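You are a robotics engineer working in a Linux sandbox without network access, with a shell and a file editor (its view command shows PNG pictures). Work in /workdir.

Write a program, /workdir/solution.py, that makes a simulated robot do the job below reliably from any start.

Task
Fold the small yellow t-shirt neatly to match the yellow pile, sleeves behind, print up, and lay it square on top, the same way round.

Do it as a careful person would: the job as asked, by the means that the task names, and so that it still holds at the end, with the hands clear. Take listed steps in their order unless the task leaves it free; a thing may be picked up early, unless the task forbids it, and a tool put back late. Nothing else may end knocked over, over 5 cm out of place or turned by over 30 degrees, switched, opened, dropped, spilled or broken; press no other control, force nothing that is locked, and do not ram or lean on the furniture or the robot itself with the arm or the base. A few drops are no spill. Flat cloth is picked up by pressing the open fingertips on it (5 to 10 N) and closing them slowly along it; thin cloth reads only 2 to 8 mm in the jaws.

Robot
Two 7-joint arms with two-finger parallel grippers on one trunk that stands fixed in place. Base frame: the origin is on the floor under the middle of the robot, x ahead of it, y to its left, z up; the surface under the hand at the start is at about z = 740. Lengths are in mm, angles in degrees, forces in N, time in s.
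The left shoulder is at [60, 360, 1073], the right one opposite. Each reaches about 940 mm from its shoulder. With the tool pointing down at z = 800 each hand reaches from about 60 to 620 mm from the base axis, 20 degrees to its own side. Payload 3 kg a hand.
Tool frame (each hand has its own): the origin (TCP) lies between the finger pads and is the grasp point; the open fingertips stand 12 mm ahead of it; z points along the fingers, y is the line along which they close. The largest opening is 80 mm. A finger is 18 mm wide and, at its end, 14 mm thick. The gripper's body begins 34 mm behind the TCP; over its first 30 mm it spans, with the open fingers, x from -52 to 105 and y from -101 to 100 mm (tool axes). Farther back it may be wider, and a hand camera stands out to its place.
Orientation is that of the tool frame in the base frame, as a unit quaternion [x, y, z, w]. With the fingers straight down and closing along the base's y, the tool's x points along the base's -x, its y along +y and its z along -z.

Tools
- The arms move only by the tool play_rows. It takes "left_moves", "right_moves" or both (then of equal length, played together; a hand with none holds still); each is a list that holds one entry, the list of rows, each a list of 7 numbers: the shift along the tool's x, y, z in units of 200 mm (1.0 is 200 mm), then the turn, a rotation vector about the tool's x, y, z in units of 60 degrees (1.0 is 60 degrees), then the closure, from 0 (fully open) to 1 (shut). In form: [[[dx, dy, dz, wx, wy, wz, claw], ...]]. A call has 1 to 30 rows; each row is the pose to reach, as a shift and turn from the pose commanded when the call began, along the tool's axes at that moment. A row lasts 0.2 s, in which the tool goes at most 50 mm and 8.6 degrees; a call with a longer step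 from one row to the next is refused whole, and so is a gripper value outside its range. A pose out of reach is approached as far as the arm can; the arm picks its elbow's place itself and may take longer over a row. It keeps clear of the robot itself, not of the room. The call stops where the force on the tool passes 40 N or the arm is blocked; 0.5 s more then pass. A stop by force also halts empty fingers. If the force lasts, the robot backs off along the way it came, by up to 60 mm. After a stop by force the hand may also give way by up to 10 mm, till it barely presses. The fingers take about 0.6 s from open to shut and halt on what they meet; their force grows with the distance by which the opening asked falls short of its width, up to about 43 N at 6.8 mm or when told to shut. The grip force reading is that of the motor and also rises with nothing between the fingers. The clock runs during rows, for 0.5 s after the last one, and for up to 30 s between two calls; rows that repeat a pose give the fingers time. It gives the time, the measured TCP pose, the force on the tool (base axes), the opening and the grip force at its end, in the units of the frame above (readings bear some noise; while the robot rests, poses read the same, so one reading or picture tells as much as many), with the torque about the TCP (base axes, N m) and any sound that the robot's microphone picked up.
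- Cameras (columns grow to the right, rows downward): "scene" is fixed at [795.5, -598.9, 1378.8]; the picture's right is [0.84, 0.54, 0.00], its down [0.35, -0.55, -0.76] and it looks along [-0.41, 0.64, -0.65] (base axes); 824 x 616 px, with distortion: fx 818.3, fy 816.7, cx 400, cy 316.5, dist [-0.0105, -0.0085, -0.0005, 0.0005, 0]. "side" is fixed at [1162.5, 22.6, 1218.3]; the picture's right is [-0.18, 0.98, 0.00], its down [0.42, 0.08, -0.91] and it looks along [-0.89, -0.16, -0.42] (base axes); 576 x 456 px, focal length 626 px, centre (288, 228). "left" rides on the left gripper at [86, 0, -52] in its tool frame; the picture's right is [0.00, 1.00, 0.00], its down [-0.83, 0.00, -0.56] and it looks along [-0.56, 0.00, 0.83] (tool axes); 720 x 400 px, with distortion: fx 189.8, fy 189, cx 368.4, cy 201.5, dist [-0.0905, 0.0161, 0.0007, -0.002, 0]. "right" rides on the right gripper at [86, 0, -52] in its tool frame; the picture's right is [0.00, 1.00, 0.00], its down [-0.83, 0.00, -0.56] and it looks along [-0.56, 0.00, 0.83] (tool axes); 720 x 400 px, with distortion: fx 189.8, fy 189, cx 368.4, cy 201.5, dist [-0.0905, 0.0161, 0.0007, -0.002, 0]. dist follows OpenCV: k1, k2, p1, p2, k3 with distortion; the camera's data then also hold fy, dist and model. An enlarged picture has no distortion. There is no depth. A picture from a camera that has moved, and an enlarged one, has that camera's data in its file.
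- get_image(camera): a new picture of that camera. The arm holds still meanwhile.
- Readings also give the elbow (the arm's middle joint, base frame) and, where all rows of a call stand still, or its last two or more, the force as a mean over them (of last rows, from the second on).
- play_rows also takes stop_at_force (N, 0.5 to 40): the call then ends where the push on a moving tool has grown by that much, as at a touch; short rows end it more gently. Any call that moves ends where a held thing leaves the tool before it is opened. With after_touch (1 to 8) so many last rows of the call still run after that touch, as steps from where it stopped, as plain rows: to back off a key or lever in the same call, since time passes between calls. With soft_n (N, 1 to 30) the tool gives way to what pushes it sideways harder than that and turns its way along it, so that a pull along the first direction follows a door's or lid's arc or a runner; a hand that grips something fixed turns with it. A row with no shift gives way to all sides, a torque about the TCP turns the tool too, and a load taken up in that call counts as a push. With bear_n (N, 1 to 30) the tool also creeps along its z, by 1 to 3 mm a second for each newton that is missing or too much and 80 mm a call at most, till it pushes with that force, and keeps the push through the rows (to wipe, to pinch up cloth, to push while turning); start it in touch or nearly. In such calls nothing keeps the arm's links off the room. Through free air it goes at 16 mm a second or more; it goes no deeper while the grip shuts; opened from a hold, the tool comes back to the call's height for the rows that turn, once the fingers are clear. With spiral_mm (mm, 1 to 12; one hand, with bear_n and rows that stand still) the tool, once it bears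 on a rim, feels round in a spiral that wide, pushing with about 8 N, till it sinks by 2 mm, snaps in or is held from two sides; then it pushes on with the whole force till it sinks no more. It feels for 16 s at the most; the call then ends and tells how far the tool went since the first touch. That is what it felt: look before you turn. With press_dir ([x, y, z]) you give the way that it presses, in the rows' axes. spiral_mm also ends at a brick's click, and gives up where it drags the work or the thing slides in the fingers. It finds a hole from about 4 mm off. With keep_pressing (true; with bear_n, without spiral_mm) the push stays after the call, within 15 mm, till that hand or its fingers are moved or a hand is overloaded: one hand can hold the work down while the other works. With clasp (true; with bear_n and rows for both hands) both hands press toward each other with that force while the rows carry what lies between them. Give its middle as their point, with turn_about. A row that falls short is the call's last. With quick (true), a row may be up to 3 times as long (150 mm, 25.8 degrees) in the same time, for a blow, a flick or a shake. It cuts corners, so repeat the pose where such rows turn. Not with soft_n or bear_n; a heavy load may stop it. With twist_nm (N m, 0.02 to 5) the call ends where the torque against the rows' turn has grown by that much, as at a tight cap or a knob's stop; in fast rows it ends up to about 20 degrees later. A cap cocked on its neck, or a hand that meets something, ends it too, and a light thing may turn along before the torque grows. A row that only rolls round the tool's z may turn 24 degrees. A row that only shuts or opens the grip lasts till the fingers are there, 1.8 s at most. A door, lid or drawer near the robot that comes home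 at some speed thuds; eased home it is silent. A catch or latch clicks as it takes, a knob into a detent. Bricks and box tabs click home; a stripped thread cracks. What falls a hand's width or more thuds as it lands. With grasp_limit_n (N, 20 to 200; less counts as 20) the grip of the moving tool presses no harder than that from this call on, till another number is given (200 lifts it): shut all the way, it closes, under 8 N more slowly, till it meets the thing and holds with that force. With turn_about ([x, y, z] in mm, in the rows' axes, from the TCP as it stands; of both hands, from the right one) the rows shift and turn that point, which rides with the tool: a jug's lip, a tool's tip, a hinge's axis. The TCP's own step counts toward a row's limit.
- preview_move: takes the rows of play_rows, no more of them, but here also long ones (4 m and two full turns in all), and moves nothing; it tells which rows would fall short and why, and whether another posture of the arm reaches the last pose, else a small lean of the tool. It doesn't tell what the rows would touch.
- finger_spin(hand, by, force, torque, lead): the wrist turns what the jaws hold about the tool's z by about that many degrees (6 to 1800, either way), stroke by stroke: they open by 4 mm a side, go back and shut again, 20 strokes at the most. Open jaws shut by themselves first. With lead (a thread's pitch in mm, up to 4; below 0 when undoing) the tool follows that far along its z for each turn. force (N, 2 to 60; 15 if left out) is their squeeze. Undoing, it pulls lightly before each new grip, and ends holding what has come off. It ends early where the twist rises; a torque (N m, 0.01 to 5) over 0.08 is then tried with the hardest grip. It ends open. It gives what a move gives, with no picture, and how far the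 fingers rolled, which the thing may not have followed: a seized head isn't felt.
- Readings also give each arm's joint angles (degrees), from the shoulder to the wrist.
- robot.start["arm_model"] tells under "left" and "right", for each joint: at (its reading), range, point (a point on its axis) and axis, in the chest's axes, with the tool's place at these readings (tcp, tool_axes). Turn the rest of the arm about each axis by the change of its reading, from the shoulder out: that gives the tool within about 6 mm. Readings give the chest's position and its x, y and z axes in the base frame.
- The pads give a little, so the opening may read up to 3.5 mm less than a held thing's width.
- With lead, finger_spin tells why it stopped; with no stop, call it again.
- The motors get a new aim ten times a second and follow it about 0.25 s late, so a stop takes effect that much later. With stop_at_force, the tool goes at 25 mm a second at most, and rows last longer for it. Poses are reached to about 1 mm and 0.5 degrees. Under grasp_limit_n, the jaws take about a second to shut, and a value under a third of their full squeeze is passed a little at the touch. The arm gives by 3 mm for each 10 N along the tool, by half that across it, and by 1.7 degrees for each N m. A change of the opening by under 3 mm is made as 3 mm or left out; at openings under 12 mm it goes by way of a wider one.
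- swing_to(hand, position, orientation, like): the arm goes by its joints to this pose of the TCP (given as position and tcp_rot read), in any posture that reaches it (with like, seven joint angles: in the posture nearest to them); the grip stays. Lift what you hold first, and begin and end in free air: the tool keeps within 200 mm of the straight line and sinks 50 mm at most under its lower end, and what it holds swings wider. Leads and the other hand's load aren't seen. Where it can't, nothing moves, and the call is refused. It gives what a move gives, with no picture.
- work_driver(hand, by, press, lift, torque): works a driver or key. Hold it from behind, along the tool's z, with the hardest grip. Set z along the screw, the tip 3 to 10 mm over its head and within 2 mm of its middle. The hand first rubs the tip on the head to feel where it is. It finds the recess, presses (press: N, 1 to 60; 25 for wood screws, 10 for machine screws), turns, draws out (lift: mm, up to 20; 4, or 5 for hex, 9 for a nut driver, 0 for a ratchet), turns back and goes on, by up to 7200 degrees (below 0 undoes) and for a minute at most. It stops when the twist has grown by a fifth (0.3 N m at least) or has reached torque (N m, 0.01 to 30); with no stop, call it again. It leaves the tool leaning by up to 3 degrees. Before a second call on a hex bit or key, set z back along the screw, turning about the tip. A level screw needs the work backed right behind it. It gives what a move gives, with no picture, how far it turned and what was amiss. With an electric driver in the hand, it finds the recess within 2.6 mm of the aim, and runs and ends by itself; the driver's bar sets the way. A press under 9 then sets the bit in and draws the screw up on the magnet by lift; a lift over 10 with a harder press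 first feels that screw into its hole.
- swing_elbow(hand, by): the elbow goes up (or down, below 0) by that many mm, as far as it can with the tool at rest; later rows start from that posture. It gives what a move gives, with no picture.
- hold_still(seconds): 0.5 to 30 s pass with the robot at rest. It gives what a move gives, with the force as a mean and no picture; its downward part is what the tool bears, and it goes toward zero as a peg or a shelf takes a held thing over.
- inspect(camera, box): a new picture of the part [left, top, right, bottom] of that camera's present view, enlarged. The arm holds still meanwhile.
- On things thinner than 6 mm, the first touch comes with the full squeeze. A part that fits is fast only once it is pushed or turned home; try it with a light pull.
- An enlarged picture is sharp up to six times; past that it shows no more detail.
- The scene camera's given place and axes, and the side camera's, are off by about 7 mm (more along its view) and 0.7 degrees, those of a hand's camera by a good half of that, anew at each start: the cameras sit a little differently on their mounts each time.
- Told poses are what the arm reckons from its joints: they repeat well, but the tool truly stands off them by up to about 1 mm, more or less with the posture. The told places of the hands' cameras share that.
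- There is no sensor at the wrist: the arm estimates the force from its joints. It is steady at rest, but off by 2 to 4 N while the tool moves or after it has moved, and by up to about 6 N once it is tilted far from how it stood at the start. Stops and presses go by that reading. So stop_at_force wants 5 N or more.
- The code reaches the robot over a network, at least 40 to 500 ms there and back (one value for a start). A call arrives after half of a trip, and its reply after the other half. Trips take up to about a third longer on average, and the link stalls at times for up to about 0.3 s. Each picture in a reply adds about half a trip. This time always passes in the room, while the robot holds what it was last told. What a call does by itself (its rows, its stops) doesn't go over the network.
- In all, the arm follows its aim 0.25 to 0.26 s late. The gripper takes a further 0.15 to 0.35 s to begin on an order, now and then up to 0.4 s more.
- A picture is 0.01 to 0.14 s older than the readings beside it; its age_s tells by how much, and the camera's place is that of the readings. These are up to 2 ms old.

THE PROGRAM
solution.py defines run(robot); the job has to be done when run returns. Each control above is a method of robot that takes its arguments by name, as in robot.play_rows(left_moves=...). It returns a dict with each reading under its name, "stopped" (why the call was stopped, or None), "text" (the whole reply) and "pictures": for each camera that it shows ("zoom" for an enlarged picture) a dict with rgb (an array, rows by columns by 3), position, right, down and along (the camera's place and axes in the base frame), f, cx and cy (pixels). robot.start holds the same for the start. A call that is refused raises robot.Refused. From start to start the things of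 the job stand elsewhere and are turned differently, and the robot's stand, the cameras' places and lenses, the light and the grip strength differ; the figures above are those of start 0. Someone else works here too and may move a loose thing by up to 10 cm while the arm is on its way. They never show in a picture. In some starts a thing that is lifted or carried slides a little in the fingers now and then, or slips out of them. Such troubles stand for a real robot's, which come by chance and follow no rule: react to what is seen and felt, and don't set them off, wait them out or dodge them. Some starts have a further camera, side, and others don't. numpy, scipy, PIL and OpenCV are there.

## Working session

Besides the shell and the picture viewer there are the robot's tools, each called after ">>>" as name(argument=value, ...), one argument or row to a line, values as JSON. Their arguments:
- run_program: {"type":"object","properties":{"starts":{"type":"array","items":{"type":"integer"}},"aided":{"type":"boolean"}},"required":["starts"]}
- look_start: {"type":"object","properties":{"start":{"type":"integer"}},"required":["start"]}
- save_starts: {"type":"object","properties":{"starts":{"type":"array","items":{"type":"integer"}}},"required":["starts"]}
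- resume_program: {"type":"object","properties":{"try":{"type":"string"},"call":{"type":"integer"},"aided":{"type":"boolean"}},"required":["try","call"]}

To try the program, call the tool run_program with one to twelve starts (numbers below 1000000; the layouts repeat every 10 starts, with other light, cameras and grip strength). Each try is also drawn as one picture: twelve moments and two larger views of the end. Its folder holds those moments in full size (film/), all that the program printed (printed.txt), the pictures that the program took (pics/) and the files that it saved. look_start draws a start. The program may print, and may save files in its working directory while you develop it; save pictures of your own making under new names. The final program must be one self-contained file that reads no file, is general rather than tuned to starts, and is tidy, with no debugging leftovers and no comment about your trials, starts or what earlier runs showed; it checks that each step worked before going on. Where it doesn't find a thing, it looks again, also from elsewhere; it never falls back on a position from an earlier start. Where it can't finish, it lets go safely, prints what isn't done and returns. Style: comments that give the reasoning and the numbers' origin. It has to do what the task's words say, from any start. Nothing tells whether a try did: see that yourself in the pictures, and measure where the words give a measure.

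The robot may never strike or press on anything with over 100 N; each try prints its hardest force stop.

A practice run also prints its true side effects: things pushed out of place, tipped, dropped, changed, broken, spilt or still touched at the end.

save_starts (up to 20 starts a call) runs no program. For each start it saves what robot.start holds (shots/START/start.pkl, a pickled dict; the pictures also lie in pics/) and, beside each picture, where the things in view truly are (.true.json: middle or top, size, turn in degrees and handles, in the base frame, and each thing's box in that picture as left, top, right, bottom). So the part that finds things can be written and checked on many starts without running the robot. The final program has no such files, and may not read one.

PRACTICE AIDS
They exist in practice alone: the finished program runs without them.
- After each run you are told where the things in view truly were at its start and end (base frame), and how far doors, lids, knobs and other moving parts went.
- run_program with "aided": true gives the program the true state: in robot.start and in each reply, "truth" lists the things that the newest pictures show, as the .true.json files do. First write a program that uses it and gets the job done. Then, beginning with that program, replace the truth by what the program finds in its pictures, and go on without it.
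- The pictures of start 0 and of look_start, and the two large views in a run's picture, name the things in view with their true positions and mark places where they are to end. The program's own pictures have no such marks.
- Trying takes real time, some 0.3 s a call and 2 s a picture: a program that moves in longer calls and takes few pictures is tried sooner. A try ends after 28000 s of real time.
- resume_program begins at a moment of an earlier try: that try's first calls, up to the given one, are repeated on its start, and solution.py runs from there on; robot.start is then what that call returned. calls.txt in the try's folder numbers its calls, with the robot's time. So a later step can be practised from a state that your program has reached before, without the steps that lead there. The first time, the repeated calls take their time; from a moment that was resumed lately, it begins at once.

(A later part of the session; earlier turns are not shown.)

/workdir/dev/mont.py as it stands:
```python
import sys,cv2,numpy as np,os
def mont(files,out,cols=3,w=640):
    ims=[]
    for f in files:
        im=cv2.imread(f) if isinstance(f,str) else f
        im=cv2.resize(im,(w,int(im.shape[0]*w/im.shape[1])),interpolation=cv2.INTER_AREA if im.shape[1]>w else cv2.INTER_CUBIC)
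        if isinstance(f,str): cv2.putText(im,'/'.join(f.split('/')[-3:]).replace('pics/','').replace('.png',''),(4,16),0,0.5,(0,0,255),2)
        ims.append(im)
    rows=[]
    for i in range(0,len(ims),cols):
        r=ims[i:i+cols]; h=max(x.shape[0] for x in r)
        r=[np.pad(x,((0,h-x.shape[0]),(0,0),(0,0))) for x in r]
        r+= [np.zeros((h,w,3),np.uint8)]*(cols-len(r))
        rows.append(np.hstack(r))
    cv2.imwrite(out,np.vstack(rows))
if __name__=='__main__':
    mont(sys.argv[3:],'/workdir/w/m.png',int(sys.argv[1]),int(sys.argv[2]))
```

View /workdir/w/m.png

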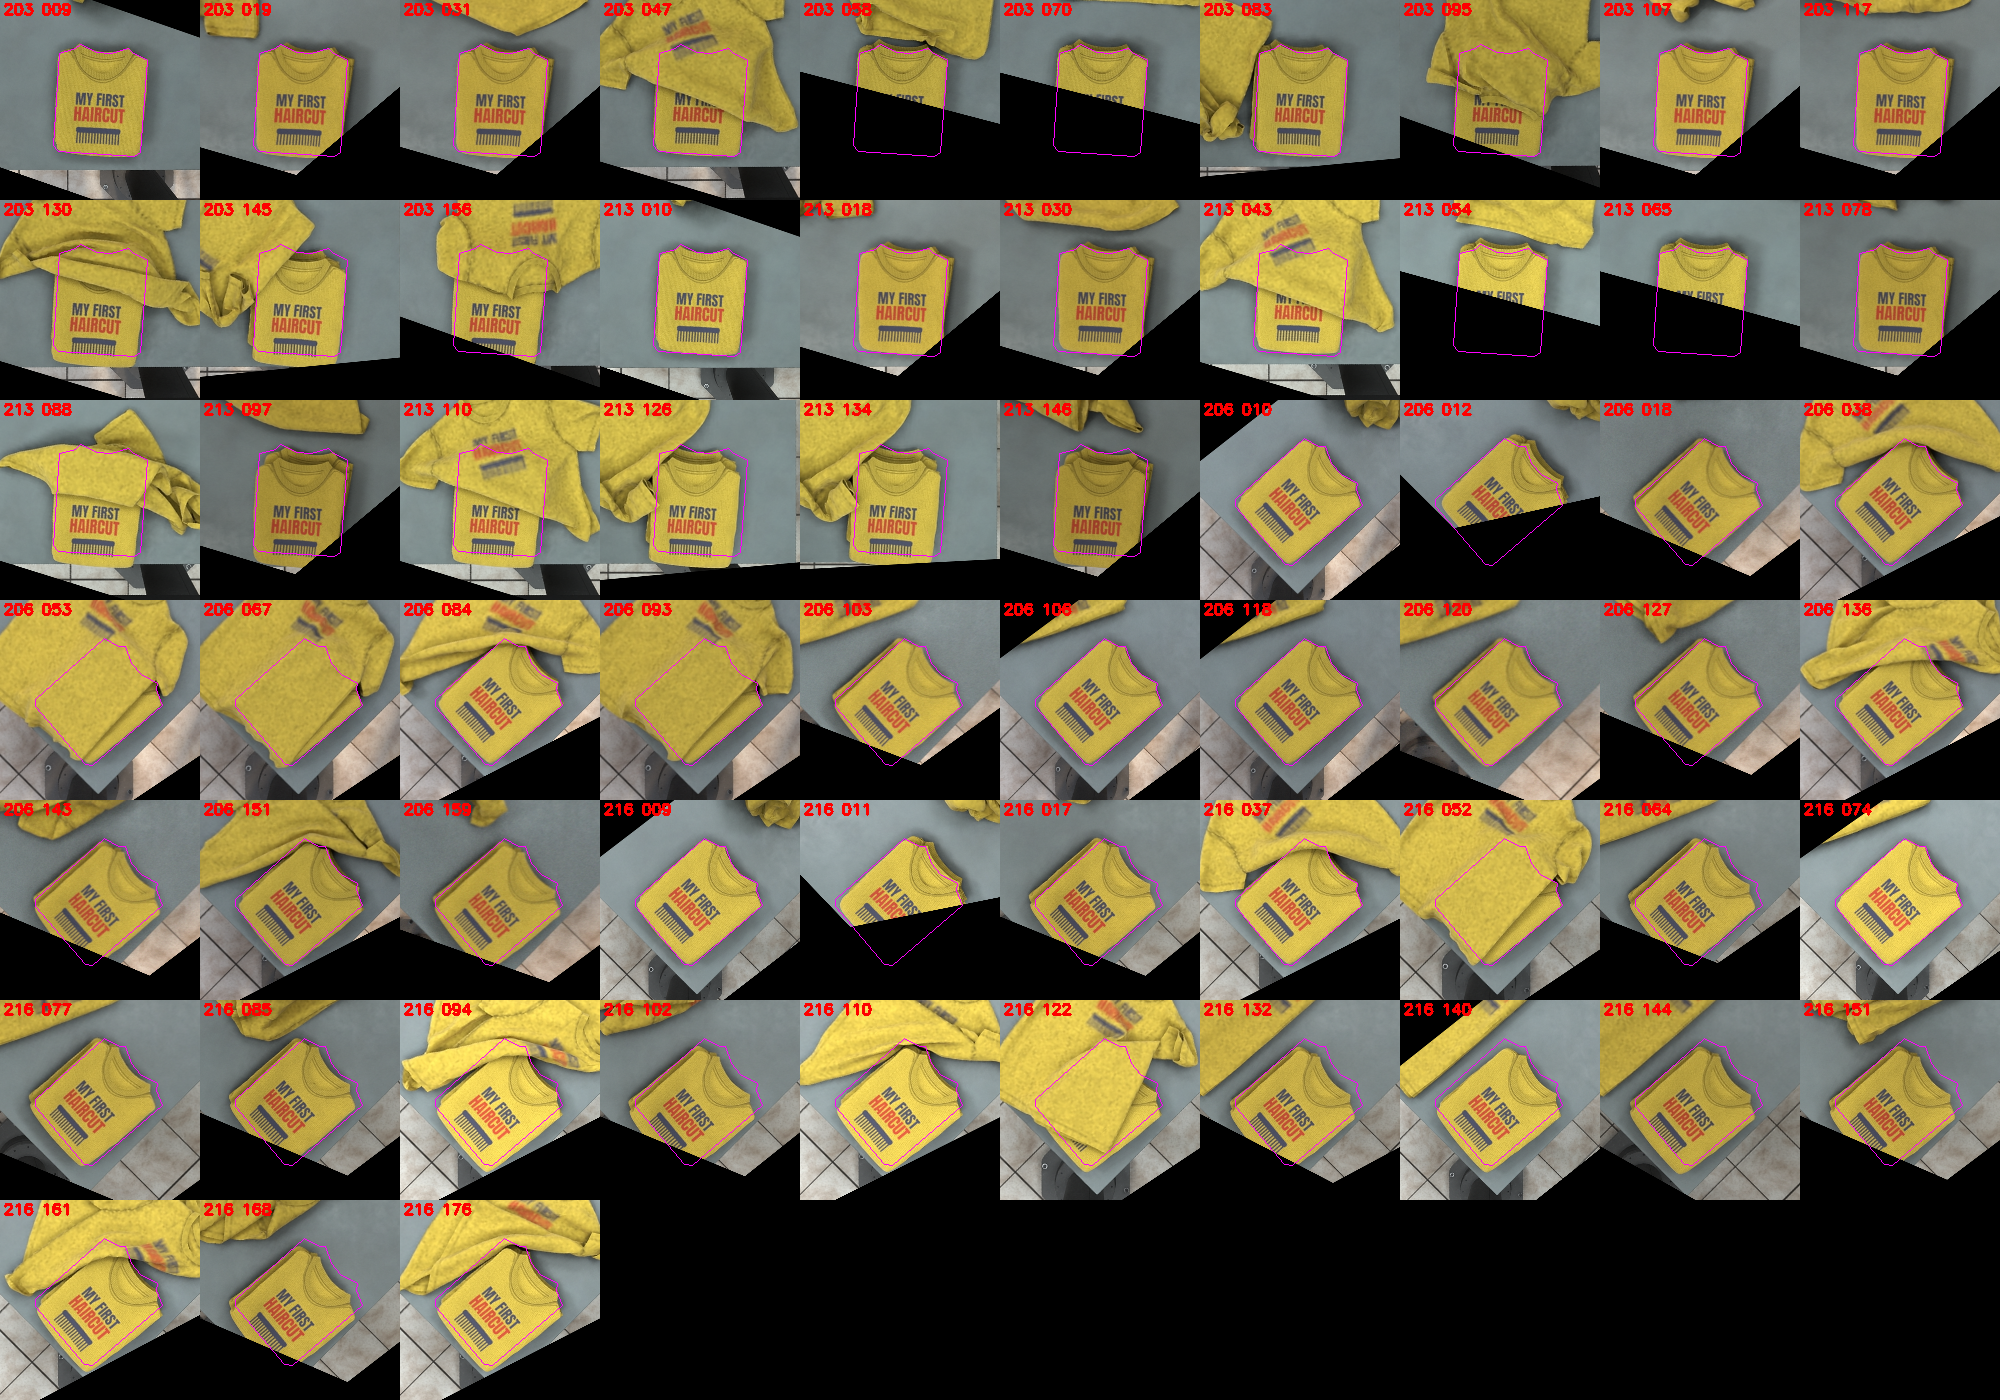

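```bash
cd /workdir; python3 dev/mont.py 3 660 runs/019_start203/v15_hem.jpg runs/019_start203/v10_hem.jpg runs/019_start203/v07_neck.jpg runs/019_start206/v07_neck.jpg runs/019_start216/v07_crease.jpg runs/019_start213/v13_moved.jpg; grep -E "CREASE|page" runs/019_start206/log.txt | head -12; cat dev/costs2.py
```

```text
CREASE 1 shift 0j flaws [5.4 3.3 1.8 0.3 0.  0.  1.6 0.6] band 102.0 level False
CREASE -1 shift 0j flaws [2.4 1.5 1.1 0.1 0.  0.  0.8 3.7] band 102.0 level False
CREASE 1 shift (-4.91-0.01j) flaws [0.3 1.  2.8 0.4 0.2 0.  0.1 0.1] band 94.0 level True
CREASE -1 shift (-14.71+70.68j) flaws [2.7 2.9 1.2 0.1 0.7 3.5 2.1 1.4] band 94.0 level True
CREASE 1 shift (-9.05-0.4j) flaws [0.6 0.  1.  0.2 0.5 0.  0.5 0.2] band 87.0 level True
CREASE -1 shift (-11.02+23.51j) flaws [0.6 0.2 0.2 0.  0.6 1.2 0.4 0.5] band 87.0 level True
CREASE 1 shift (-23.75+109.92j) flaws [1.1 0.  0.9 0.5 1.2 5.5 0.9 2.2] band 84.0 level True
CREASE -1 shift (-25.98+34.76j) flaws [1.4 0.6 0.5 0.2 1.3 1.7 0.4 0.9] band 84.0 level True
CREASE 1 shift 0j flaws [1.6 2.  1.4 0.2 0.  0.  2.4 2.9] band 102.0 level False
CREASE -1 shift (-0+0j) flaws [2.9 2.2 0.5 0.  0.  0.  0.4 3.4] band 102.0 level False
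CREASE -1 shift (-3.52+3.03j) flaws [0.5 0.5 2.9 0.8 0.2 0.2 0.8 0.1] band 93.0 level True
CREASE 1 shift (-15.14+19.58j) flaws [1.3 1.8 1.5 0.1 0.8 1.  0.6 0.5] band 87.0 level True
import sys; sys.path.insert(0,'/workdir/dev')
from costs import *
out=[]
for L in map(int,sys.argv[1:]):
    R=room(L); base=canvas(R); m=R.map
    def show(t): im=cv2.resize(m.draw[100:275,80:260,::-1],None,fx=2.2,fy=2.2); cv2.putText(im,t,(3,16),0,.6,(0,0,255),2); out.append(im); m.draw=base.copy()
    for end,hand,turn,up in [('hem','left',False,True),('hem','right',False,True),('neck','left',False,True),('neck','right',False,True)]:
        d=R.plan_flat(end,hand,turn,up); F=d.frame; way=1j if end=='hem' else -1j
        sh=Frame(F(200-way*GRIPS[end].real),F.way(way))
        m.poly(sh(FLAT),(0,255,255))
        print(L,end,hand,"%.1f"%d.cost,[round(float(R.way_cost(F,d.hand,[s])),1) for s in d.stops],"cloth %.1f"%R.cloth_cost(sh,FLAT,.4),"next %.1f"%(R.going_on_by_crease(sh) if end=="hem" else R.going_on_by_hem(sh,up)))
        for s,c in zip([d.stops[0],d.stops[-1]],[(255,0,0),(255,0,255)]): [m.mark(z,c,2) for z in F(s.places)]
        show('%d %s %s %.1f'%(L,end,hand,d.cost))
cv2.imwrite('m.png',np.vstack([np.hstack(out[i:i+4]) for i in range(0,len(out),4)]))
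```

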